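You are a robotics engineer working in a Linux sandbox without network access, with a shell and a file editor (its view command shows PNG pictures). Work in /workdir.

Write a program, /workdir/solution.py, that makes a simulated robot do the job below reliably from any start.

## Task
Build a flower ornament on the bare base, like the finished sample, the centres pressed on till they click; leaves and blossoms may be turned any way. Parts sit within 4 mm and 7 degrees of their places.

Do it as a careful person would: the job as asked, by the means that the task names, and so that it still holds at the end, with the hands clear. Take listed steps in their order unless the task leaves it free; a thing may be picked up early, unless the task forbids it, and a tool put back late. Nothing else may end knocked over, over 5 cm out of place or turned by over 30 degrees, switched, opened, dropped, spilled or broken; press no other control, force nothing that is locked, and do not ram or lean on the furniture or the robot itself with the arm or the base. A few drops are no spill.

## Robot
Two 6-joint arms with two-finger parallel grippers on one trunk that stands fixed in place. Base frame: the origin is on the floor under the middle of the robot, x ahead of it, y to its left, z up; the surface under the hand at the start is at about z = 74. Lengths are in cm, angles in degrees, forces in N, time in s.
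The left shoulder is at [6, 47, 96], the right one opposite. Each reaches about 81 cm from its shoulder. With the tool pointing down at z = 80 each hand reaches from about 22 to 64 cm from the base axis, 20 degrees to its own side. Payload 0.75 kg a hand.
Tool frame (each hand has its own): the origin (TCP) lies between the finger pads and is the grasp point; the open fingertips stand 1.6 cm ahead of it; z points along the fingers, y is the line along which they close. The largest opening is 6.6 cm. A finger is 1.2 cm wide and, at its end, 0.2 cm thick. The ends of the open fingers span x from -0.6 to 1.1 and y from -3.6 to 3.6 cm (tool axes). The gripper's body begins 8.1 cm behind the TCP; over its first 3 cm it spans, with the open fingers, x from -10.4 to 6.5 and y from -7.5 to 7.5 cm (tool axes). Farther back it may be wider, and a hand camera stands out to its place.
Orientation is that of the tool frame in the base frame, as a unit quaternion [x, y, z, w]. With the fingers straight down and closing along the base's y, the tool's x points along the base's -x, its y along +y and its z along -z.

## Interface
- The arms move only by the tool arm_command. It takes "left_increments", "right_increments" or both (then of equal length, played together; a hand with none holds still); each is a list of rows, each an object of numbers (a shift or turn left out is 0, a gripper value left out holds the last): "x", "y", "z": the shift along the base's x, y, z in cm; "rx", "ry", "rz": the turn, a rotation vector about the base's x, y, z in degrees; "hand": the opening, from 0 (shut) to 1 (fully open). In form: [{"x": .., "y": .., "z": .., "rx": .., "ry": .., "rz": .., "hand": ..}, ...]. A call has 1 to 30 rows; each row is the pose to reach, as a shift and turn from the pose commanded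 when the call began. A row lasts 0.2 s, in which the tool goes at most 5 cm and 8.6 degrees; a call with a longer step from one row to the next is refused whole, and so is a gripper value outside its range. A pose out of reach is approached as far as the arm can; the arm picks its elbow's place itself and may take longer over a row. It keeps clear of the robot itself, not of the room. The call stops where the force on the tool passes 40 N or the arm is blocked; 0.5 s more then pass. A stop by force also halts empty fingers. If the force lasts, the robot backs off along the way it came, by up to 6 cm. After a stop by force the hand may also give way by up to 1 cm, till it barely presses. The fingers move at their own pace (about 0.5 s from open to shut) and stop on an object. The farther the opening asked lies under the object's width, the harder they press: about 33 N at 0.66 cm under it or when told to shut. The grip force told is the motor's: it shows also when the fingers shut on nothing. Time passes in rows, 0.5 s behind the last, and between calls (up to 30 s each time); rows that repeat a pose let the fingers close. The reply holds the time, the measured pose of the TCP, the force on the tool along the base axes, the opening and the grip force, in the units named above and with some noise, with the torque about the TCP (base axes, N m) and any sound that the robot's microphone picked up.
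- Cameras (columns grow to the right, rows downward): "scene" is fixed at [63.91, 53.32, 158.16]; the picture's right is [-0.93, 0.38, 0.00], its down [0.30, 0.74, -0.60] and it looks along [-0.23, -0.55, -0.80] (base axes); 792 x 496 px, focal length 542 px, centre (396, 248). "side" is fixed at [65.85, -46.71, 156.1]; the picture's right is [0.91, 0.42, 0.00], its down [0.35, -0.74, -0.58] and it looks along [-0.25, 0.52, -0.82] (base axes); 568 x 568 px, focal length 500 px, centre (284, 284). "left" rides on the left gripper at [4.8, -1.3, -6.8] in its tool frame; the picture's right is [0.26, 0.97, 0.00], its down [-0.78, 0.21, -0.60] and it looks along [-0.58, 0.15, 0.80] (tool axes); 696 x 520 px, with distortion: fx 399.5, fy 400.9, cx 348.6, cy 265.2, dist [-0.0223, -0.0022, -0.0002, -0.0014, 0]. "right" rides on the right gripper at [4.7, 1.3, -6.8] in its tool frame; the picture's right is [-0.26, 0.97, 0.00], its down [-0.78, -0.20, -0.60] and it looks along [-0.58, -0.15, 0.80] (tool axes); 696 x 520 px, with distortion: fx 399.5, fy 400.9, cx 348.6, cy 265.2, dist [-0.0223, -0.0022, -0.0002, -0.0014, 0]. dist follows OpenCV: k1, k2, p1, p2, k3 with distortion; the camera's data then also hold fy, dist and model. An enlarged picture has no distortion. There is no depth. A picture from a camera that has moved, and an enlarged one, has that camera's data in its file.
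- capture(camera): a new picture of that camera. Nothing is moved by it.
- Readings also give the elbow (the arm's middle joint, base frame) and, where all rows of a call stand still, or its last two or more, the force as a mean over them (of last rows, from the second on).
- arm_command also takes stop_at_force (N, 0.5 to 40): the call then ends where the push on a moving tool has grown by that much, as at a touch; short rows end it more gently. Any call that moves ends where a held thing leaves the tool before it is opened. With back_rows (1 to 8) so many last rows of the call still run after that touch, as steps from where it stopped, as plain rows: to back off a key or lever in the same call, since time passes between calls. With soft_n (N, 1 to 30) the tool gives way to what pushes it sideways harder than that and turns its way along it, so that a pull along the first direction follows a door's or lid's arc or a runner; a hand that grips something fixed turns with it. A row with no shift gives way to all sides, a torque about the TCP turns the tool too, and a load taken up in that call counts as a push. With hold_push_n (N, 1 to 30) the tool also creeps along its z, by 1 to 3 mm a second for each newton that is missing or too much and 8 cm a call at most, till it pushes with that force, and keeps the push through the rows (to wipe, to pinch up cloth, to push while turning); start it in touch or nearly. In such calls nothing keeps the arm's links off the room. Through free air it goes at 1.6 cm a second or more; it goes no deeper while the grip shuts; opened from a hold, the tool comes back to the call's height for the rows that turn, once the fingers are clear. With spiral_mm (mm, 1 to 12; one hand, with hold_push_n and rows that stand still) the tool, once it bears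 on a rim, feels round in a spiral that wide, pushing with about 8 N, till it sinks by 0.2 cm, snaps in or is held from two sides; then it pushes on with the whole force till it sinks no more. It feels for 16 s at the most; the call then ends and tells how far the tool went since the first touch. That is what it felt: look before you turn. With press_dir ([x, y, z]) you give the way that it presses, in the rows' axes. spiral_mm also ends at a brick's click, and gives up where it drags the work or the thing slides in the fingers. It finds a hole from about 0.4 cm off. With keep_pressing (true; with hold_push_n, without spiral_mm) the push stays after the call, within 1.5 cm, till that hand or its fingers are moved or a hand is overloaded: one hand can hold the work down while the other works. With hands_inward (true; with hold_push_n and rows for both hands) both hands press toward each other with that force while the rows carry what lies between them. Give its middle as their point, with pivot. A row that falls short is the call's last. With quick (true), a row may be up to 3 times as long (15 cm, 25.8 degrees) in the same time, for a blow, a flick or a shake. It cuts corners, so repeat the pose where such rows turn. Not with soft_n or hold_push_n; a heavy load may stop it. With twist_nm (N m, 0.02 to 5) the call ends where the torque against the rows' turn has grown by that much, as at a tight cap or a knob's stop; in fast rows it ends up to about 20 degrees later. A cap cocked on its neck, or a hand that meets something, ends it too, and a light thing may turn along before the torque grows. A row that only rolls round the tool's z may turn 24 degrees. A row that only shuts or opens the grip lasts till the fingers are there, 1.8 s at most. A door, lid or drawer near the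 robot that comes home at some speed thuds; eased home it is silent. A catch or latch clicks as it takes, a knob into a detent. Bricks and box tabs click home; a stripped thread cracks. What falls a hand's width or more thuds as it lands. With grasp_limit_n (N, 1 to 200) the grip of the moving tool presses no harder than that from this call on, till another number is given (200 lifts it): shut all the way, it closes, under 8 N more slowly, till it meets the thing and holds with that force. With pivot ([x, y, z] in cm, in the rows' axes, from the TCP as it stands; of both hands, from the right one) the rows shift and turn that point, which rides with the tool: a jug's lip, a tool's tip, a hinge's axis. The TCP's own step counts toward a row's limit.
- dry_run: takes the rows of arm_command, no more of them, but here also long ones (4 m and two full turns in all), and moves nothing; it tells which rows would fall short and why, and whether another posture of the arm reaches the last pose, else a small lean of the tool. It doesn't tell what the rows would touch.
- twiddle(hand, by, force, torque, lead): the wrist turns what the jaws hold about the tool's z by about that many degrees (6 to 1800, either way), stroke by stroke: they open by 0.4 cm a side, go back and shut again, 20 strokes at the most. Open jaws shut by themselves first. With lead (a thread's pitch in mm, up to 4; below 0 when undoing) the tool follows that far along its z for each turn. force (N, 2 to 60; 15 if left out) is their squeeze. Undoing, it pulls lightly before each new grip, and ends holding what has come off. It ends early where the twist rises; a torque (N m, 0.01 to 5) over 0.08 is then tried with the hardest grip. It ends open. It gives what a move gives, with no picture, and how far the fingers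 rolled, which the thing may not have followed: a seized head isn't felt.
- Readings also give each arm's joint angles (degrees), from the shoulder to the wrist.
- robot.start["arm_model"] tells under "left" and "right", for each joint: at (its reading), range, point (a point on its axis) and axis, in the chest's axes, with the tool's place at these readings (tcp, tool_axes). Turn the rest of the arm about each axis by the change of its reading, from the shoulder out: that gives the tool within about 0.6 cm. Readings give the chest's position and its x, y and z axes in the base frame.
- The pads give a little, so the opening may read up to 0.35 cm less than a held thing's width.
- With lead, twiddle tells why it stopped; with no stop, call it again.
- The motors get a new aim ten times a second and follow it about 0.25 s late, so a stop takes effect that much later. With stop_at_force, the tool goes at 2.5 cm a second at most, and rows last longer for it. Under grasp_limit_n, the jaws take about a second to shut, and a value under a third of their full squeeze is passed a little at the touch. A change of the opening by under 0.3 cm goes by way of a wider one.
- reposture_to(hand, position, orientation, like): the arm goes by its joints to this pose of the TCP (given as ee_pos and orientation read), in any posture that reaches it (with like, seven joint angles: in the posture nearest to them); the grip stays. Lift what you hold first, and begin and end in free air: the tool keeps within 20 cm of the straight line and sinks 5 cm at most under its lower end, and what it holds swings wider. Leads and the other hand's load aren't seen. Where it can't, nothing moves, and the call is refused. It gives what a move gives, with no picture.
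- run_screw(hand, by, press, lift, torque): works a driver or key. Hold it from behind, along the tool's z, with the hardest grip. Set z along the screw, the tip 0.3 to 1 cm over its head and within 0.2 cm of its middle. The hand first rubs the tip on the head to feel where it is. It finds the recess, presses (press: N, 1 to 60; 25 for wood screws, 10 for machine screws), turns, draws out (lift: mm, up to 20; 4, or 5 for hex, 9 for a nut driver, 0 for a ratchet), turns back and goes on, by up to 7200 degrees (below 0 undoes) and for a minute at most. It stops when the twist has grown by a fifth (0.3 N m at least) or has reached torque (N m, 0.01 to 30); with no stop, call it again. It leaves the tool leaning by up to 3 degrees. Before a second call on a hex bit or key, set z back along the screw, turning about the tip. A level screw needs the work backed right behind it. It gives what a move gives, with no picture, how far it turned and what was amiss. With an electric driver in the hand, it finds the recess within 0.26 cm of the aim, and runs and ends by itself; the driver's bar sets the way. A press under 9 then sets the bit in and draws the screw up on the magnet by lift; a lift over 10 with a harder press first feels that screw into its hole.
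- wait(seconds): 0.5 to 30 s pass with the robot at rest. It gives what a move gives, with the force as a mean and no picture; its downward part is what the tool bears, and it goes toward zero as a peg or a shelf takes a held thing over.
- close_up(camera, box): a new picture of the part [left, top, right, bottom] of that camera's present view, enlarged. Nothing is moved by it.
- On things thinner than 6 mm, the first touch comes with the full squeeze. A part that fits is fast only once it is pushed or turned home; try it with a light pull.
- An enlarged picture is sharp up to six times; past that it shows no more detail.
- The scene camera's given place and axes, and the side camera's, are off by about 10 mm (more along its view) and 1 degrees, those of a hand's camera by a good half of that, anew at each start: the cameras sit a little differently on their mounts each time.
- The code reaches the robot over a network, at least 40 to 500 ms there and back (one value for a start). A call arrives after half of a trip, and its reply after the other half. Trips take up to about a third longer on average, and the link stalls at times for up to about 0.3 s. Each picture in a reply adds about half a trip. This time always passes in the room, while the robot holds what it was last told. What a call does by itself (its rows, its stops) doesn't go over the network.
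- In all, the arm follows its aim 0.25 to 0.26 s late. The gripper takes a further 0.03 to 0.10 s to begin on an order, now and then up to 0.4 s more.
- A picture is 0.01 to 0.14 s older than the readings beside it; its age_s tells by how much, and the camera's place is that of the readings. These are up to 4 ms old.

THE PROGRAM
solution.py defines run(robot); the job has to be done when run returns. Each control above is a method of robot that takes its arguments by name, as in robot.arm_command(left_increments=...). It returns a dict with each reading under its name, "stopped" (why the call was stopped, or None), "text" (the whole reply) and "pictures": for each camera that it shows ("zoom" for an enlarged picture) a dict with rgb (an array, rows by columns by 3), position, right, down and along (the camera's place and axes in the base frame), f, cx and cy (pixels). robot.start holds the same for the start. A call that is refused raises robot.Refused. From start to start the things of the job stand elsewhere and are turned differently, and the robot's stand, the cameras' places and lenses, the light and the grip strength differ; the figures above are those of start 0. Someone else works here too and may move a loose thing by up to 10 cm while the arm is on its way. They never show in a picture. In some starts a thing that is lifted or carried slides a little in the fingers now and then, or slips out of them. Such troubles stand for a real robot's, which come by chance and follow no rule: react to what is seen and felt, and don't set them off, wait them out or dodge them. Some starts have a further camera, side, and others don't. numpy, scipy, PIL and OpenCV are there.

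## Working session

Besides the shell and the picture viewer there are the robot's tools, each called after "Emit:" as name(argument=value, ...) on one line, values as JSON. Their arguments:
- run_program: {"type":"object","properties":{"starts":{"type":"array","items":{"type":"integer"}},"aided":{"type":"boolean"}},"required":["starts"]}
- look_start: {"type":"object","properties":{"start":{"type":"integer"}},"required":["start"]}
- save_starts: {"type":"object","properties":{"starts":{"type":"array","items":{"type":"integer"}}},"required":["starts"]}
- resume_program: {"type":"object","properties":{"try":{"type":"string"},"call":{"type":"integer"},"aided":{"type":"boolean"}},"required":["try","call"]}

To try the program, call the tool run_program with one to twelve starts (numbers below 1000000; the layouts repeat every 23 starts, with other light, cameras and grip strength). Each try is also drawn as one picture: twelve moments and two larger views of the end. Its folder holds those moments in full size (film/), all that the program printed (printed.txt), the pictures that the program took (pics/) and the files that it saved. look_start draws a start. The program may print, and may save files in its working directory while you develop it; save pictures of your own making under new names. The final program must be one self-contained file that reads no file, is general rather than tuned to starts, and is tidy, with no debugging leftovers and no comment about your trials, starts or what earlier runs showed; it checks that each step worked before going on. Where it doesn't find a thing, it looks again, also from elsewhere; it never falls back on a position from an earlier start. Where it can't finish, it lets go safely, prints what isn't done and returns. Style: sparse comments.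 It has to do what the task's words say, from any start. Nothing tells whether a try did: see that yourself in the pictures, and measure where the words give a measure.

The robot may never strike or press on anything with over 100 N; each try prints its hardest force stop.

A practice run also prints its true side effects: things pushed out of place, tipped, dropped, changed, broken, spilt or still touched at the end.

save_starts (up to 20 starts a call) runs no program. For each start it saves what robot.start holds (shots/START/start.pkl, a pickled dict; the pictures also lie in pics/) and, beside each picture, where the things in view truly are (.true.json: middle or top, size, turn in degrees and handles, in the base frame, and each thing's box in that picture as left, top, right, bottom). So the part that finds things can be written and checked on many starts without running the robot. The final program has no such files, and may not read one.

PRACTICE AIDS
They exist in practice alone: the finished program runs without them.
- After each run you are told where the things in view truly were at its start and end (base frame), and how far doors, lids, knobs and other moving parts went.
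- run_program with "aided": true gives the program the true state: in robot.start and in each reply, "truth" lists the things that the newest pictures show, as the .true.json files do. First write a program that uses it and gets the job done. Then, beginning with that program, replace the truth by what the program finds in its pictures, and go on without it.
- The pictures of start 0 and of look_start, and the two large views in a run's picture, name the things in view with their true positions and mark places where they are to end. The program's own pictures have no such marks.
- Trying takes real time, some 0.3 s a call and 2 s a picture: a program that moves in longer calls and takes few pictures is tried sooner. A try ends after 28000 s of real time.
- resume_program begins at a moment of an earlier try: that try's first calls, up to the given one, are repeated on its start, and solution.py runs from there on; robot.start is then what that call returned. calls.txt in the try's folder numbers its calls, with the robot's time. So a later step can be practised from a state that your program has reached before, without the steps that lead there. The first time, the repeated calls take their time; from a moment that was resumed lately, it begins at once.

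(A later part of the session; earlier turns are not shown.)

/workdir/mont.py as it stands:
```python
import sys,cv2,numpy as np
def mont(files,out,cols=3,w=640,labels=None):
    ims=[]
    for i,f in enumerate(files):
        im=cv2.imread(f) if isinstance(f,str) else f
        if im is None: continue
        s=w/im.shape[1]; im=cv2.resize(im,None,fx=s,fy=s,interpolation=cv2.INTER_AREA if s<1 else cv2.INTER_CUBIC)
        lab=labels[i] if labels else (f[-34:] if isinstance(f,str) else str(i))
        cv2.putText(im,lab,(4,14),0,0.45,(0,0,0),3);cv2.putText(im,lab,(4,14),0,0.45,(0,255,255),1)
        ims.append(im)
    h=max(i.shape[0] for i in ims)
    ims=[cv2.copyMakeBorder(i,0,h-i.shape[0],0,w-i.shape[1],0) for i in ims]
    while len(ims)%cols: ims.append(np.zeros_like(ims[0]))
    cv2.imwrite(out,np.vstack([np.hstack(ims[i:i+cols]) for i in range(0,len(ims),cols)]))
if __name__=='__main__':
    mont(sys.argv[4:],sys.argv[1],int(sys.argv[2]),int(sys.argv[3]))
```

View /workdir/o.png

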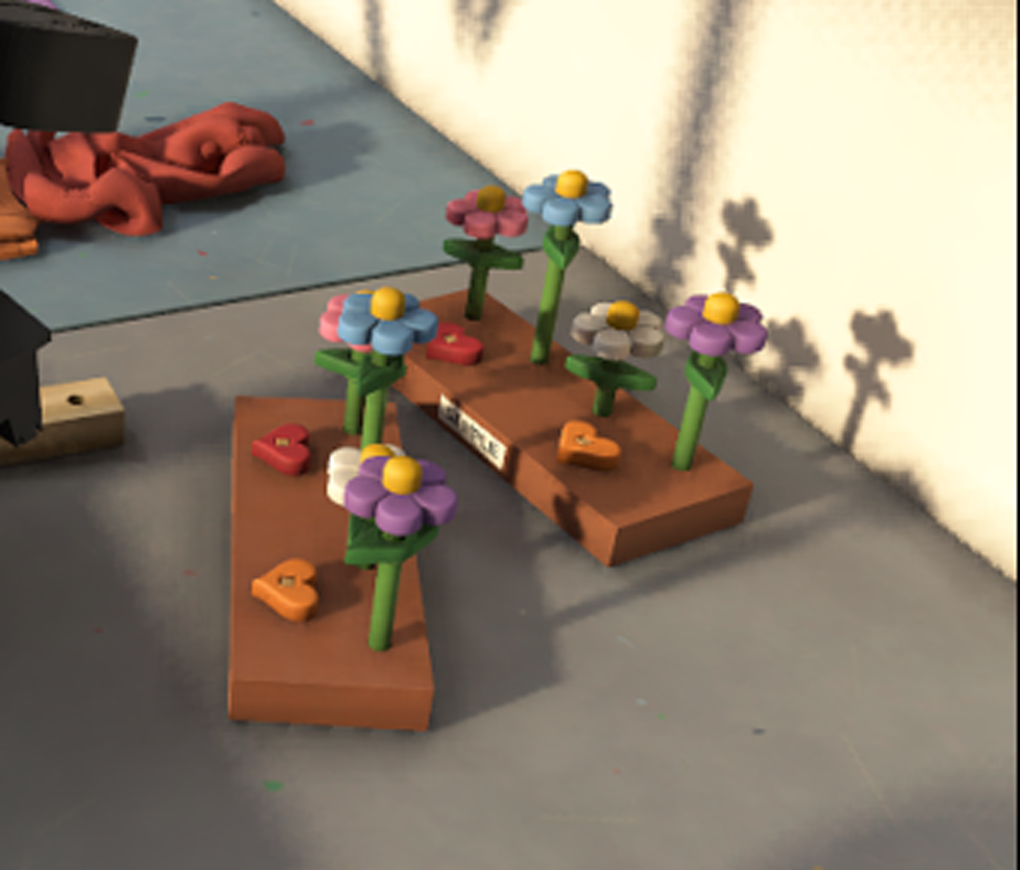

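Emit:
run_program(starts=[104,105,106,107,108,109,110,111,112,113,114,126])

```text
start 104: the program ran to its end; ended at 1174 s after 586 calls; force stops 0; side effects: none; picture: runs/032_start104/film.png
truly, at the start (base frame, cm): bare clay base middle [45.5, 4.2, 76.2], turned 96.0 degrees; short stem middle [31.2, 24.5, 80.7], turned -79.0 degrees; clay leaf pair middle [54.7, 23.5, 74.5], turned 4.0 degrees; pink clay blossom middle [21.7, 16.3, 74.5], turned -114.0 degrees; tallest stem middle [41.8, 26.5, 82.7], turned -79.0 degrees; clay leaf pair middle [28.4, -8.2, 74.5], turned -90.0 degrees; blue clay blossom middle [20.6, 5.6, 74.5], turned -64.0 degrees; shortest stem middle [36.5, 25.5, 79.7], turned -79.0 degrees; clay leaf pair middle [61.9, -12.6, 74.5], turned 69.0 degrees; white clay blossom middle [53.0, -16.4, 74.5], turned -35.0 degrees; tall stem middle [47.1, 27.6, 81.7], turned -79.0 degrees; clay leaf pair middle [30.4, 1.3, 74.5], turned 116.0 degrees; purple clay blossom middle [32.2, -18.3, 74.5], turned 7.0 degrees; red heart bead middle [52.9, -23.8, 74.6], turned -179.0 degrees; orange heart bead middle [43.4, -18.5, 74.6], turned -49.0 degrees; flower centre middle [53.2, 31.6, 74.7], turned -84.0 degrees
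truly, at the end (base frame, cm): bare clay base middle [45.4, 4.2, 76.2], turned 97.0 degrees; short stem middle [44.3, -6.5, 80.8], turned 137.0 degrees; clay leaf pair middle [41.5, 14.3, 84.2], turned -113.0 degrees; pink clay blossom middle [44.5, -6.5, 85.2], turned 18.0 degrees; tallest stem middle [43.1, 0.3, 82.8], turned 16.0 degrees; clay leaf pair middle [42.7, 7.3, 80.2], turned -74.0 degrees; blue clay blossom middle [43.2, 0.4, 89.2], turned 31.0 degrees; shortest stem middle [42.7, 7.4, 79.8], turned 68.0 degrees; clay leaf pair middle [43.0, 0.3, 86.2], turned 47.0 degrees; white clay blossom middle [42.7, 7.2, 83.2], turned -90.0 degrees; tall stem middle [41.5, 14.3, 81.8], turned 98.0 degrees; clay leaf pair middle [44.3, -6.5, 82.2], turned -6.0 degrees; purple clay blossom middle [41.4, 14.2, 87.2], turned -121.0 degrees; red heart bead middle [48.6, -2.5, 77.8], turned 97.0 degrees; orange heart bead middle [47.0, 11.4, 77.8], turned 100.0 degrees; flower centre middle [42.7, 7.4, 84.5], turned -36.0 degrees
Trying again: the 15.6 cm stem lies otherwise than planned.
The ornament is finished.

start 105: the program ran to its end; ended at 1138 s after 586 calls; force stops 0; side effects: none; picture: runs/032_start105/film.png
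truly, at the start (base frame, cm): bare clay base middle [51.2, -11.0, 76.2], turned -89.0 degrees; short stem middle [32.7, 8.5, 80.7], turned -90.0 degrees; clay leaf pair middle [34.8, 0.2, 74.5], turned 0.0 degrees; pink clay blossom middle [30.5, -17.2, 74.5], turned -171.0 degrees; tallest stem middle [43.5, 8.6, 82.7], turned -90.0 degrees; clay leaf pair middle [62.3, 8.5, 74.5], turned 161.0 degrees; blue clay blossom middle [30.2, -7.8, 74.5], turned -64.0 degrees; shortest stem middle [38.1, 8.5, 79.7], turned -90.0 degrees; clay leaf pair middle [39.6, -12.1, 74.5], turned 3.0 degrees; white clay blossom middle [62.2, -28.4, 74.5], turned 163.0 degrees; tall stem middle [48.9, 8.6, 81.7], turned -90.0 degrees; clay leaf pair middle [35.6, -32.5, 74.5], turned 173.0 degrees; purple clay blossom middle [62.8, -16.6, 74.5], turned -152.0 degrees; red heart bead middle [43.2, -33.1, 74.6], turned -171.0 degrees; orange heart bead middle [40.9, -21.0, 74.6], turned 162.0 degrees; flower centre middle [58.9, 14.1, 74.7], turned -135.0 degrees
truly, at the end (base frame, cm): bare clay base middle [51.2, -10.9, 76.2], turned -89.0 degrees; short stem middle [53.2, -0.4, 80.8], turned -101.0 degrees; clay leaf pair middle [53.2, -0.3, 82.2], turned 44.0 degrees; pink clay blossom middle [53.4, -0.3, 85.2], turned 5.0 degrees; tallest stem middle [53.8, -7.4, 82.8], turned -121.0 degrees; clay leaf pair middle [53.8, -7.4, 86.2], turned -142.0 degrees; blue clay blossom middle [54.0, -7.3, 89.2], turned 30.0 degrees; shortest stem middle [53.5, -14.4, 79.8], turned -173.0 degrees; clay leaf pair middle [54.2, -21.4, 84.2], turned 172.0 degrees; white clay blossom middle [53.4, -14.4, 83.2], turned 179.0 degrees; tall stem middle [54.1, -21.4, 81.8], turned -60.0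 degrees; clay leaf pair middle [53.6, -14.5, 80.2], turned -2.0 degrees; purple clay blossom middle [54.1, -21.5, 87.2], turned -117.0 degrees; red heart bead middle [48.5, -4.0, 77.8], turned -89.0 degrees; orange heart bead middle [49.0, -18.0, 77.8], turned -88.0 degrees; flower centre middle [54.1, -21.4, 88.5], turned 155.0 degrees
The ornament is finished.

start 106: the program ran to its end; ended at 1037 s after 560 calls; force stops 0; side effects: none; picture: runs/032_start106/film.png
truly, at the start (base frame, cm): bare clay base middle [44.1, 5.2, 76.2], turned -90.0 degrees; short stem middle [28.8, 24.7, 80.7], turned -88.0 degrees; clay leaf pair middle [28.1, 18.6, 74.5], turned 178.0 degrees; pink clay blossom middle [47.4, 34.9, 74.5], turned 109.0 degrees; tallest stem middle [39.6, 25.1, 82.7], turned -88.0 degrees; clay leaf pair middle [31.7, 8.6, 74.5], turned -90.0 degrees; blue clay blossom middle [24.9, 7.0, 74.5], turned -79.0 degrees; shortest stem middle [34.2, 24.9, 79.7], turned -88.0 degrees; clay leaf pair middle [58.4, 26.9, 74.5], turned -84.0 degrees; white clay blossom middle [29.2, -15.8, 74.5], turned 78.0 degrees; tall stem middle [45.0, 25.3, 81.7], turned -88.0 degrees; clay leaf pair middle [26.2, -6.5, 74.5], turned -67.0 degrees; purple clay blossom middle [58.1, -14.8, 74.5], turned 116.0 degrees; red heart bead middle [57.0, -1.4, 74.6], turned -1.0 degrees; orange heart bead middle [33.2, -1.8, 74.6], turned -7.0 degrees; flower centre middle [28.9, 33.6, 74.7], turned 1.0 degrees
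truly, at the end (base frame, cm): bare clay base middle [44.0, 5.2, 76.2], turned -90.0 degrees; short stem middle [46.3, 15.7, 80.8], turned 16.0 degrees; clay leaf pair middle [46.7, 8.7, 86.2], turned 0.0 degrees; pink clay blossom middle [46.2, 15.6, 85.2], turned -156.0 degrees; tallest stem middle [46.7, 8.7, 82.8], turned 121.0 degrees; clay leaf pair middle [46.3, 1.7, 80.2], turned 103.0 degrees; blue clay blossom middle [46.8, 8.9, 89.2], turned 56.0 degrees; shortest stem middle [46.3, 1.7, 79.8], turned 123.0 degrees; clay leaf pair middle [46.3, 15.7, 82.2], turned -53.0 degrees; white clay blossom middle [46.2, 1.7, 83.2], turned -166.0 degrees; tall stem middle [46.8, -5.3, 81.8], turned 110.0 degrees; clay leaf pair middle [46.8, -5.3, 84.2], turned -180.0 degrees; purple clay blossom middle [46.7, -5.1, 87.2], turned 108.0 degrees; red heart bead middle [41.6, 12.2, 77.8], turned -90.0 degrees; orange heart bead middle [41.6, -1.8, 77.8], turned -90.0 degrees; flower centre middle [46.3, 15.7, 86.5], turned -170.0 degrees
The ornament is finished.

start 107: the program ran to its end; ended at 1081 s after 593 calls; force stops 0; side effects: none; picture: runs/032_start107/film.png
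truly, at the start (base frame, cm): bare clay base middle [47.1, 6.2, 76.2], turned -92.0 degrees; short stem middle [31.1, 26.5, 80.7], turned -90.0 degrees; clay leaf pair middle [34.4, 18.1, 74.5], turned 47.0 degrees; pink clay blossom middle [24.4, 19.4, 74.5], turned -83.0 degrees; tallest stem middle [41.9, 26.4, 82.7], turned -90.0 degrees; clay leaf pair middle [35.6, -19.5, 74.5], turned -6.0 degrees; blue clay blossom middle [22.6, -1.3, 74.5], turned -95.0 degrees; shortest stem middle [36.5, 26.4, 79.7], turned -90.0 degrees; clay leaf pair middle [33.1, -6.6, 74.5], turned 149.0 degrees; white clay blossom middle [58.7, -6.3, 74.5], turned 8.0 degrees; tall stem middle [47.3, 26.3, 81.7], turned -90.0 degrees; clay leaf pair middle [46.1, -20.9, 74.5], turned -86.0 degrees; purple clay blossom middle [53.2, -16.9, 74.5], turned -15.0 degrees; red heart bead middle [61.2, 9.2, 74.6], turned 85.0 degrees; orange heart bead middle [19.7, -9.1, 74.6], turned -63.0 degrees; flower centre middle [58.6, 20.0, 74.7], turned 89.0 degrees
truly, at the end (base frame, cm): bare clay base middle [47.1, 6.2, 76.2], turned -92.0 degrees; short stem middle [49.8, 16.6, 80.8], turned 22.0 degrees; clay leaf pair middle [49.8, 16.5, 82.2], turned -107.0 degrees; pink clay blossom middle [50.0, 16.5, 85.2], turned -35.0 degrees; tallest stem middle [49.9, 9.5, 82.8], turned 39.0 degrees; clay leaf pair middle [49.3, -4.5, 84.2], turned -146.0 degrees; blue clay blossom middle [50.1, 9.5, 89.2], turned -13.0 degrees; shortest stem middle [49.2, 2.5, 79.8], turned 147.0 degrees; clay leaf pair middle [49.2, 2.6, 80.2], turned 126.0 degrees; white clay blossom middle [49.3, 2.7, 83.2], turned 49.0 degrees; tall stem middle [49.3, -4.5, 81.8], turned 8.0 degrees; clay leaf pair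 middle [49.9, 9.6, 86.2], turned -128.0 degrees; purple clay blossom middle [49.5, -4.6, 87.2], turned -37.0 degrees; red heart bead middle [44.9, 13.2, 77.8], turned -93.0 degrees; orange heart bead middle [44.3, -0.8, 77.8], turned -92.0 degrees; flower centre middle [49.2, 2.5, 84.5], turned 52.0 degrees
The ornament is finished.

start 108: the program ran to its end; ended at 1293 s after 619 calls; force stops 0; side effects: none; picture: runs/032_start108/film.png
truly, at the start (base frame, cm): bare clay base middle [51.3, -0.5, 76.2], turned -90.0 degrees; short stem middle [31.3, 22.0, 80.7], turned -96.0 degrees; clay leaf pair middle [62.3, 7.3, 74.5], turned -42.0 degrees; pink clay blossom middle [31.4, 10.2, 74.5], turned -91.0 degrees; tallest stem middle [42.1, 20.8, 82.7], turned -96.0 degrees; clay leaf pair middle [55.9, 21.4, 74.5], turned -54.0 degrees; blue clay blossom middle [29.7, 2.0, 74.5], turned -72.0 degrees; shortest stem middle [36.7, 21.4, 79.7], turned -96.0 degrees; clay leaf pair middle [58.5, -19.8, 74.5], turned -54.0 degrees; white clay blossom middle [35.6, -19.2, 74.5], turned -175.0 degrees; tall stem middle [47.4, 20.2, 81.7], turned -96.0 degrees; clay leaf pair middle [39.0, -6.9, 74.5], turned 140.0 degrees; purple clay blossom middle [68.0, -16.6, 74.5], turned -66.0 degrees; red heart bead middle [61.5, -7.5, 74.6], turned -60.0 degrees; orange heart bead middle [28.9, -6.7, 74.6], turned -132.0 degrees; flower centre middle [62.2, 18.8, 74.7], turned 61.0 degrees
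truly, at the end (base frame, cm): bare clay base middle [51.3, -0.5, 76.2], turned -90.0 degrees; short stem middle [53.6, 10.0, 80.8], turned 149.0 degrees; clay leaf pair middle [53.6, -4.0, 80.2], turned 39.0 degrees; pink clay blossom middle [53.7, 10.1, 85.2], turned 34.0 degrees; tallest stem middle [54.0, 3.0, 82.8], turned 124.0 degrees; clay leaf pair middle [54.0, 2.9, 86.2], turned -22.0 degrees; blue clay blossom middle [53.9, 2.8, 89.2], turned -115.0 degrees; shortest stem middle [53.6, -4.0, 79.8], turned 118.0 degrees; clay leaf pair middle [54.0, -11.0, 84.2], turned -156.0 degrees; white clay blossom middle [53.7, -3.9, 83.2], turned 33.0 degrees; tall stem middle [54.0, -11.0, 81.8], turned -15.0 degrees; clay leaf pair middle [53.6, 10.0, 82.2], turned 115.0 degrees; purple clay blossom middle [54.0, -11.1, 87.2], turned -80.0 degrees; red heart bead middle [48.9, 6.5, 77.8], turned -90.0 degrees; orange heart bead middle [48.9, -7.5, 77.8], turned -90.0 degrees; flower centre middle [53.6, 10.0, 86.5], turned 42.0 degrees
Trying again: the pink blossom is not in the fingers.
Trying again: the left arm was stopped: stopped in row 16 (left hand): the held thing left the tool; the commanded pose is now the measured one.
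The ornament is finished.

start 109: the program ran to its end; ended at 1125 s after 570 calls; force stops 0; side effects: none; picture: runs/032_start109/film.png
truly, at the start (base frame, cm): bare clay base middle [50.6, -1.1, 76.2], turned -90.0 degrees; short stem middle [34.7, 17.7, 80.7], turned -87.0 degrees; clay leaf pair middle [32.4, -0.2, 74.5], turned -109.0 degrees; pink clay blossom middle [25.4, 11.4, 74.5], turned -110.0 degrees; tallest stem middle [45.5, 18.3, 82.7], turned -87.0 degrees; clay leaf pair middle [65.5, 20.7, 74.5], turned 54.0 degrees; blue clay blossom middle [25.5, 0.2, 74.5], turned -83.0 degrees; shortest stem middle [40.1, 18.0, 79.7], turned -87.0 degrees; clay leaf pair middle [37.8, -19.8, 74.5], turned 63.0 degrees; white clay blossom middle [63.4, -13.5, 74.5], turned -73.0 degrees; tall stem middle [50.9, 18.6, 81.7], turned -87.0 degrees; clay leaf pair middle [39.3, 3.2, 74.5], turned 127.0 degrees; purple clay blossom middle [45.1, -20.2, 74.5], turned 78.0 degrees; red heart bead middle [52.6, -28.3, 74.6], turned 95.0 degrees; orange heart bead middle [61.0, 7.0, 74.6], turned -15.0 degrees; flower centre middle [23.7, 18.5, 74.7], turned 106.0 degrees
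truly, at the end (base frame, cm): bare clay base middle [50.6, -1.2, 76.2], turned -90.0 degrees; short stem middle [52.9, 9.3, 80.8], turned 21.0 degrees; clay leaf pair middle [52.9, 9.4, 82.2], turned -58.0 degrees; pink clay blossom middle [53.0, 9.4, 85.2], turned 32.0 degrees; tallest stem middle [53.3, 2.3, 82.8], turned 146.0 degrees; clay leaf pair middle [53.2, 2.3, 86.2], turned 44.0 degrees; blue clay blossom middle [53.4, 2.4, 89.2], turned 28.0 degrees; shortest stem middle [52.9, -4.7, 79.8], turned 161.0 degrees; clay leaf pair middle [52.9, -4.6, 80.2], turned -139.0 degrees; white clay blossom middle [52.8, -4.8, 83.2], turned -113.0 degrees; tall stem middle [53.3, -11.6, 81.8], turned -20.0 degrees; clay leaf pair middle [53.2, -11.6, 84.2], turned 15.0 degrees; purple clay blossom middle [53.5, -11.7, 87.2], turned -18.0 degrees; red heart bead middle [48.1, 5.8, 77.8], turned -90.0 degrees; orange heart bead middle [48.1, -8.2, 77.8], turned -89.0 degrees; flower centre middle [53.3, -11.6, 88.5], turned 85.0 degrees
Trying again: the right arm was stopped: stopped in row 8 (right hand): the held thing left the tool; the commanded pose is now the measured one.
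Trying again: the yellow centre lies otherwise than planned.
The ornament is finished.

start 110: the program ran to its end; ended at 1065 s after 554 calls; force stops 0; side effects: none; picture: runs/032_start110/film.png
truly, at the start (base frame, cm): bare clay base middle [46.3, -5.5, 76.2], turned -90.0 degrees; short stem middle [31.5, 15.4, 80.7], turned -92.0 degrees; clay leaf pair middle [55.9, 15.5, 74.5], turned 156.0 degrees; pink clay blossom middle [29.4, 5.6, 74.5], turned -112.0 degrees; tallest stem middle [42.3, 15.0, 82.7], turned -92.0 degrees; clay leaf pair middle [56.8, 1.3, 74.5], turned -25.0 degrees; blue clay blossom middle [31.5, -4.6, 74.5], turned -57.0 degrees; shortest stem middle [36.9, 15.2, 79.7], turned -92.0 degrees; clay leaf pair middle [29.7, -29.0, 74.5], turned -102.0 degrees; white clay blossom middle [46.7, -28.2, 74.5], turned 19.0 degrees; tall stem middle [47.7, 14.8, 81.7], turned -92.0 degrees; clay leaf pair middle [22.6, -21.8, 74.5], turned -18.0 degrees; purple clay blossom middle [64.8, -15.9, 74.5], turned -148.0 degrees; red heart bead middle [60.5, -32.1, 74.6], turned -57.0 degrees; orange heart bead middle [32.6, -14.5, 74.6], turned -155.0 degrees; flower centre middle [38.1, 7.6, 74.7], turned -96.0 degrees
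truly, at the end (base frame, cm): bare clay base middle [46.3, -5.5, 76.2], turned -90.0 degrees; short stem middle [48.6, 5.0, 80.8], turned -112.0 degrees; clay leaf pair middle [49.0, -2.0, 86.2], turned 116.0 degrees; pink clay blossom middle [48.6, 5.1, 85.2], turned 99.0 degrees; tallest stem middle [49.0, -2.0, 82.8], turned -2.0 degrees; clay leaf pair middle [48.6, 5.0, 82.2], turned -46.0 degrees; blue clay blossom middle [49.2, -1.8, 89.2], turned 47.0 degrees; shortest stem middle [48.6, -9.0, 79.8], turned 125.0 degrees; clay leaf pair middle [48.7, -9.0, 80.2], turned 6.0 degrees; white clay blossom middle [48.6, -9.1, 83.2], turned -138.0 degrees; tall stem middle [49.0, -16.0, 81.8], turned -58.0 degrees; clay leaf pair middle [49.0, -15.9, 84.2], turned 144.0 degrees; purple clay blossom middle [48.8, -16.0, 87.2], turned -153.0 degrees; red heart bead middle [43.9, 1.5, 77.8], turned -90.0 degrees; orange heart bead middle [43.9, -12.5, 77.8], turned -90.0 degrees; flower centre middle [49.0, -16.0, 88.5], turned -111.0 degrees
The ornament is finished.

start 111: the program ran to its end; ended at 1065 s after 558 calls; force stops 0; side effects: none; picture: runs/032_start111/film.png
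truly, at the start (base frame, cm): bare clay base middle [50.7, -13.0, 76.2], turned -92.0 degrees; short stem middle [35.2, 12.0, 80.7], turned -94.0 degrees; clay leaf pair middle [59.8, 12.8, 74.5], turned -48.0 degrees; pink clay blossom middle [27.9, 3.7, 74.5], turned -80.0 degrees; tallest stem middle [46.0, 11.3, 82.7], turned -94.0 degrees; clay leaf pair middle [30.2, -23.8, 74.5], turned -84.0 degrees; blue clay blossom middle [25.6, -6.0, 74.5], turned -80.0 degrees; shortest stem middle [40.6, 11.7, 79.7], turned -94.0 degrees; clay leaf pair middle [32.8, -4.5, 74.5], turned 86.0 degrees; white clay blossom middle [65.0, -21.6, 74.5], turned 145.0 degrees; tall stem middle [51.3, 11.0, 81.7], turned -94.0 degrees; clay leaf pair middle [37.6, -12.2, 74.5], turned -145.0 degrees; purple clay blossom middle [60.1, -33.3, 74.5], turned 93.0 degrees; red heart bead middle [44.5, -35.6, 74.6], turned -112.0 degrees; orange heart bead middle [39.1, -19.0, 74.6], turned 75.0 degrees; flower centre middle [57.2, 18.9, 74.7], turned -107.0 degrees
truly, at the end (base frame, cm): bare clay base middle [50.6, -13.0, 76.2], turned -91.0 degrees; short stem middle [53.1, -2.5, 80.8], turned -138.0 degrees; clay leaf pair middle [53.4, -9.5, 86.2], turned 23.0 degrees; pink clay blossom middle [52.9, -2.5, 85.2], turned -174.0 degrees; tallest stem middle [53.4, -9.6, 82.8], turned -166.0 degrees; clay leaf pair middle [52.8, -16.5, 80.2], turned 7.0 degrees; blue clay blossom middle [53.4, -9.4, 89.2], turned 92.0 degrees; shortest stem middle [52.8, -16.6, 79.8], turned -72.0 degrees; clay leaf pair middle [53.0, -23.6, 84.2], turned -44.0 degrees; white clay blossom middle [52.7, -16.4, 83.2], turned 113.0 degrees; tall stem middle [53.0, -23.6, 81.8], turned -71.0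 degrees; clay leaf pair middle [53.1, -2.5, 82.2], turned 55.0 degrees; purple clay blossom middle [53.2, -23.6, 87.2], turned -9.0 degrees; red heart bead middle [48.4, -6.0, 77.8], turned -92.0 degrees; orange heart bead middle [48.0, -19.9, 77.8], turned -91.0 degrees; flower centre middle [53.1, -2.5, 86.5], turned -58.0 degrees
Trying again: the yellow centre is not where it was taken to be.
Trying again: the yellow centre lies otherwise than planned.
Trying again: the yellow centre lies otherwise than planned.
Not done: the centre on the 15.6 cm stem.

start 112: the program ran to its end; ended at 1357 s after 666 calls; force stops 0; side effects: none; picture: runs/032_start112/film.png
truly, at the start (base frame, cm): bare clay base middle [50.2, 0.7, 76.2], turned -87.0 degrees; short stem middle [37.3, 23.0, 80.7], turned -104.0 degrees; clay leaf pair middle [39.7, -7.6, 74.5], turned -114.0 degrees; pink clay blossom middle [31.1, 11.0, 74.5], turned -91.0 degrees; tallest stem middle [47.8, 20.5, 82.7], turned -104.0 degrees; clay leaf pair middle [37.5, 29.2, 74.5], turned -16.0 degrees; blue clay blossom middle [34.0, 1.1, 74.5], turned -58.0 degrees; shortest stem middle [42.6, 21.7, 79.7], turned -104.0 degrees; clay leaf pair middle [61.3, 18.2, 74.5], turned -25.0 degrees; white clay blossom middle [57.5, -21.2, 74.5], turned 12.0 degrees; tall stem middle [53.1, 19.2, 81.7], turned -104.0 degrees; clay leaf pair middle [66.5, -7.7, 74.5], turned 106.0 degrees; purple clay blossom middle [36.9, -16.0, 74.5], turned -101.0 degrees; red heart bead middle [47.4, -28.4, 74.6], turned -80.0 degrees; orange heart bead middle [25.6, -13.3, 74.6], turned -71.0 degrees; flower centre middle [26.5, 27.7, 74.7], turned -90.0 degrees
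truly, at the end (base frame, cm): bare clay base middle [50.0, 0.6, 76.2], turned -87.0 degrees; short stem middle [51.8, 11.2, 80.8], turned 21.0 degrees; clay leaf pair middle [53.2, -9.8, 84.2], turned -138.0 degrees; pink clay blossom middle [51.8, 11.3, 85.2], turned 124.0 degrees; tallest stem middle [52.6, 4.2, 82.8], turned 145.0 degrees; clay leaf pair middle [52.5, 4.2, 86.2], turned -53.0 degrees; blue clay blossom middle [52.7, 4.3, 89.2], turned 29.0 degrees; shortest stem middle [52.5, -2.8, 79.8], turned 134.0 degrees; clay leaf pair middle [51.8, 11.2, 82.2], turned -51.0 degrees; white clay blossom middle [52.6, -2.8, 83.2], turned -3.0 degrees; tall stem middle [53.2, -9.8, 81.8], turned -63.0 degrees; clay leaf pair middle [52.5, -2.9, 80.2], turned 40.0 degrees; purple clay blossom middle [53.3, -9.8, 87.2], turned -23.0 degrees; red heart bead middle [47.3, 7.5, 77.8], turned -87.0 degrees; orange heart bead middle [47.9, -6.5, 77.8], turned -87.0 degrees; flower centre middle [52.6, 4.2, 90.5], turned 25.0 degrees
Trying again: the green leaf did not come to rest between the fingers.
Trying again: the yellow centre is not where it was taken to be.
The ornament is finished.

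start 113: the program ran to its end; ended at 1144 s after 559 calls; force stops 0; side effects: none; picture: runs/032_start113/film.png
truly, at the start (base frame, cm): bare clay base middle [51.3, -0.5, 76.2], turned -90.0 degrees; short stem middle [38.1, 18.6, 80.7], turned -89.0 degrees; clay leaf pair middle [63.4, 7.9, 74.5], turned 126.0 degrees; pink clay blossom middle [31.7, 5.4, 74.5], turned 148.0 degrees; tallest stem middle [48.9, 18.7, 82.7], turned -89.0 degrees; clay leaf pair middle [37.8, -19.6, 74.5], turned -1.0 degrees; blue clay blossom middle [36.0, 26.1, 74.5], turned -18.0 degrees; shortest stem middle [43.5, 18.6, 79.7], turned -89.0 degrees; clay leaf pair middle [27.5, -6.4, 74.5], turned 158.0 degrees; white clay blossom middle [57.7, -20.6, 74.5], turned 34.0 degrees; tall stem middle [54.3, 18.8, 81.7], turned -89.0 degrees; clay leaf pair middle [65.0, -11.2, 74.5], turned -72.0 degrees; purple clay blossom middle [45.1, -26.9, 74.5], turned -157.0 degrees; red heart bead middle [63.1, -2.3, 74.6], turned 104.0 degrees; orange heart bead middle [36.8, -4.6, 74.6], turned 51.0 degrees; flower centre middle [23.3, 19.4, 74.7], turned -111.0 degrees
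truly, at the end (base frame, cm): bare clay base middle [51.2, -0.5, 76.2], turned -90.0 degrees; short stem middle [53.6, 10.0, 80.8], turned 18.0 degrees; clay leaf pair middle [68.1, 6.6, 74.5], turned 163.0 degrees; pink clay blossom middle [53.8, 10.0, 85.2], turned 14.0 degrees; tallest stem middle [53.9, 2.9, 82.8], turned 152.0 degrees; clay leaf pair middle [53.5, -4.1, 80.2], turned -148.0 degrees; blue clay blossom middle [36.0, 26.1, 74.5], turned -18.0 degrees; shortest stem middle [53.5, -4.1, 79.8], turned 135.0 degrees; clay leaf pair middle [53.9, -11.0, 84.2], turned 7.0 degrees; white clay blossom middle [53.6, -4.0, 83.2], turned 42.0 degrees; tall stem middle [53.8, -11.0, 81.8], turned -21.0 degrees; clay leaf pair middle [53.6, 10.0, 82.2], turned -168.0 degrees; purple clay blossom middle [53.9, -11.2, 87.2], turned -61.0 degrees; red heart bead middle [48.9, 6.5, 77.8], turned -92.0 degrees; orange heart bead middle [48.7, -7.5, 77.8], turned -91.0 degrees; flower centre middle [53.8, -11.0, 88.5], turned -38.0 degrees
Trying again: the left arm was stopped: stopped in row 1 (left hand): the held thing left the tool; the commanded pose is now the measured one.
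Not done: the leaf on the 15.6 cm stem, the blossom on the 15.6 cm stem, the centre on the 15.6 cm stem.

start 114: the program ran to its end; ended at 1323 s after 624 calls; force stops 0; side effects: none; picture: runs/032_start114/film.png
truly, at the start (base frame, cm): bare clay base middle [51.3, -10.5, 76.2], turned -90.0 degrees; short stem middle [28.1, 9.6, 80.7], turned -84.0 degrees; clay leaf pair middle [34.2, -27.0, 74.5], turned 10.0 degrees; pink clay blossom middle [30.1, -0.2, 74.5], turned -100.0 degrees; tallest stem middle [38.9, 10.7, 82.7], turned -84.0 degrees; clay leaf pair middle [34.5, -11.4, 74.5], turned 29.0 degrees; blue clay blossom middle [30.5, -19.6, 74.5], turned -21.0 degrees; shortest stem middle [33.5, 10.2, 79.7], turned -84.0 degrees; clay leaf pair middle [64.3, -11.7, 74.5], turned -26.0 degrees; white clay blossom middle [60.8, -34.2, 74.5], turned -162.0 degrees; tall stem middle [44.3, 11.3, 81.7], turned -84.0 degrees; clay leaf pair middle [37.1, -35.3, 74.5], turned 159.0 degrees; purple clay blossom middle [49.6, -31.1, 74.5], turned 29.0 degrees; red heart bead middle [67.0, -21.6, 74.6], turned 28.0 degrees; orange heart bead middle [40.2, -20.3, 74.6], turned 15.0 degrees; flower centre middle [64.3, -4.7, 74.7], turned -38.0 degrees
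truly, at the end (base frame, cm): bare clay base middle [51.3, -10.5, 76.2], turned -90.0 degrees; short stem middle [53.6, 0.0, 80.8], turned 147.0 degrees; clay leaf pair middle [54.0, -21.0, 84.2], turned 172.0 degrees; pink clay blossom middle [53.4, 0.0, 85.2], turned 153.0 degrees; tallest stem middle [54.0, -7.0, 82.8], turned -125.0 degrees; clay leaf pair middle [53.5, -14.0, 80.2], turned 180.0 degrees; blue clay blossom middle [54.0, -6.9, 89.2], turned 112.0 degrees; shortest stem middle [53.6, -14.0, 79.8], turned -168.0 degrees; clay leaf pair middle [54.0, -7.1, 86.2], turned 39.0 degrees; white clay blossom middle [53.4, -14.1, 83.2], turned 179.0 degrees; tall stem middle [54.0, -21.0, 81.8], turned -69.0 degrees; clay leaf pair middle [53.5, 0.0, 82.2], turned 46.0 degrees; purple clay blossom middle [54.0, -21.1, 87.2], turned -116.0 degrees; red heart bead middle [48.9, -3.5, 77.8], turned -90.0 degrees; orange heart bead middle [48.8, -17.5, 77.8], turned -89.0 degrees; flower centre middle [53.6, -14.0, 84.5], turned -38.0 degrees
The ornament is finished.

start 126: the program ran to its end; ended at 2183 s after 1176 calls; force stops 0; side effects: none; picture: runs/032_start126/film.png
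truly, at the start (base frame, cm): bare clay base middle [56.7, -6.4, 76.2], turned -87.0 degrees; short stem middle [37.1, 16.5, 80.7], turned -96.0 degrees; clay leaf pair middle [68.7, 12.5, 74.5], turned -104.0 degrees; pink clay blossom middle [36.7, 3.4, 74.5], turned -85.0 degrees; tallest stem middle [47.9, 15.5, 82.7], turned -96.0 degrees; clay leaf pair middle [45.8, 0.7, 74.5], turned 8.0 degrees; blue clay blossom middle [33.5, -5.1, 74.5], turned -57.0 degrees; shortest stem middle [42.5, 16.0, 79.7], turned -96.0 degrees; clay leaf pair middle [42.4, -4.9, 74.5], turned -2.0 degrees; white clay blossom middle [44.8, -11.7, 74.5], turned 137.0 degrees; tall stem middle [53.3, 14.9, 81.7], turned -96.0 degrees; clay leaf pair middle [35.1, -23.8, 74.5], turned 105.0 degrees; purple clay blossom middle [73.1, -26.6, 74.5], turned 12.0 degrees; red heart bead middle [56.0, -30.1, 74.6], turned 89.0 degrees; orange heart bead middle [45.9, -21.2, 74.6], turned 91.0 degrees; flower centre middle [44.7, 23.7, 74.7], turned 87.0 degrees
truly, at the end (base frame, cm): bare clay base middle [56.7, -6.4, 76.2], turned -87.0 degrees; short stem middle [58.5, 4.2, 80.8], turned 132.0 degrees; clay leaf pair middle [59.3, -2.7, 86.2], turned -139.0 degrees; pink clay blossom middle [58.3, 4.1, 85.2], turned -147.0 degrees; tallest stem middle [59.2, -2.8, 82.8], turned 178.0 degrees; clay leaf pair middle [58.5, 4.2, 82.2], turned -39.0 degrees; blue clay blossom middle [59.1, -2.7, 89.2], turned -176.0 degrees; shortest stem middle [59.2, -9.8, 79.8], turned -142.0 degrees; clay leaf pair middle [59.8, -16.7, 84.2], turned 29.0 degrees; white clay blossom middle [59.1, -9.8, 83.2], turned -146.0 degrees; tall stem middle [59.8, -16.7, 81.8], turned -104.0 degrees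; clay leaf pair middle [59.2, -9.8, 80.2], turned -145.0 degrees; purple clay blossom middle [60.0, -16.6, 87.2], turned 38.0 degrees; red heart bead middle [53.9, 0.5, 77.8], turned -87.0 degrees; orange heart bead middle [54.6, -13.5, 77.8], turned -87.0 degrees; flower centre middle [44.7, 23.7, 74.7], turned 87.0 degrees
Trying again: the yellow centre is not in the fingers.
Trying again: the yellow centre is not where it was taken to be.
Trying again: the yellow centre is not where it was taken to be.
Trying again: the yellow centre is not where it was taken to be.
Trying again: the yellow centre is not where it was taken to be.
Trying again: the yellow centre is not where it was taken to be.
Trying again: the yellow centre is not where it was taken to be.
Trying again: the yellow centre is not where it was taken to be.
Trying again: the yellow centre is not where it was taken to be.
Not done: the centre on the 15.6 cm stem.
```

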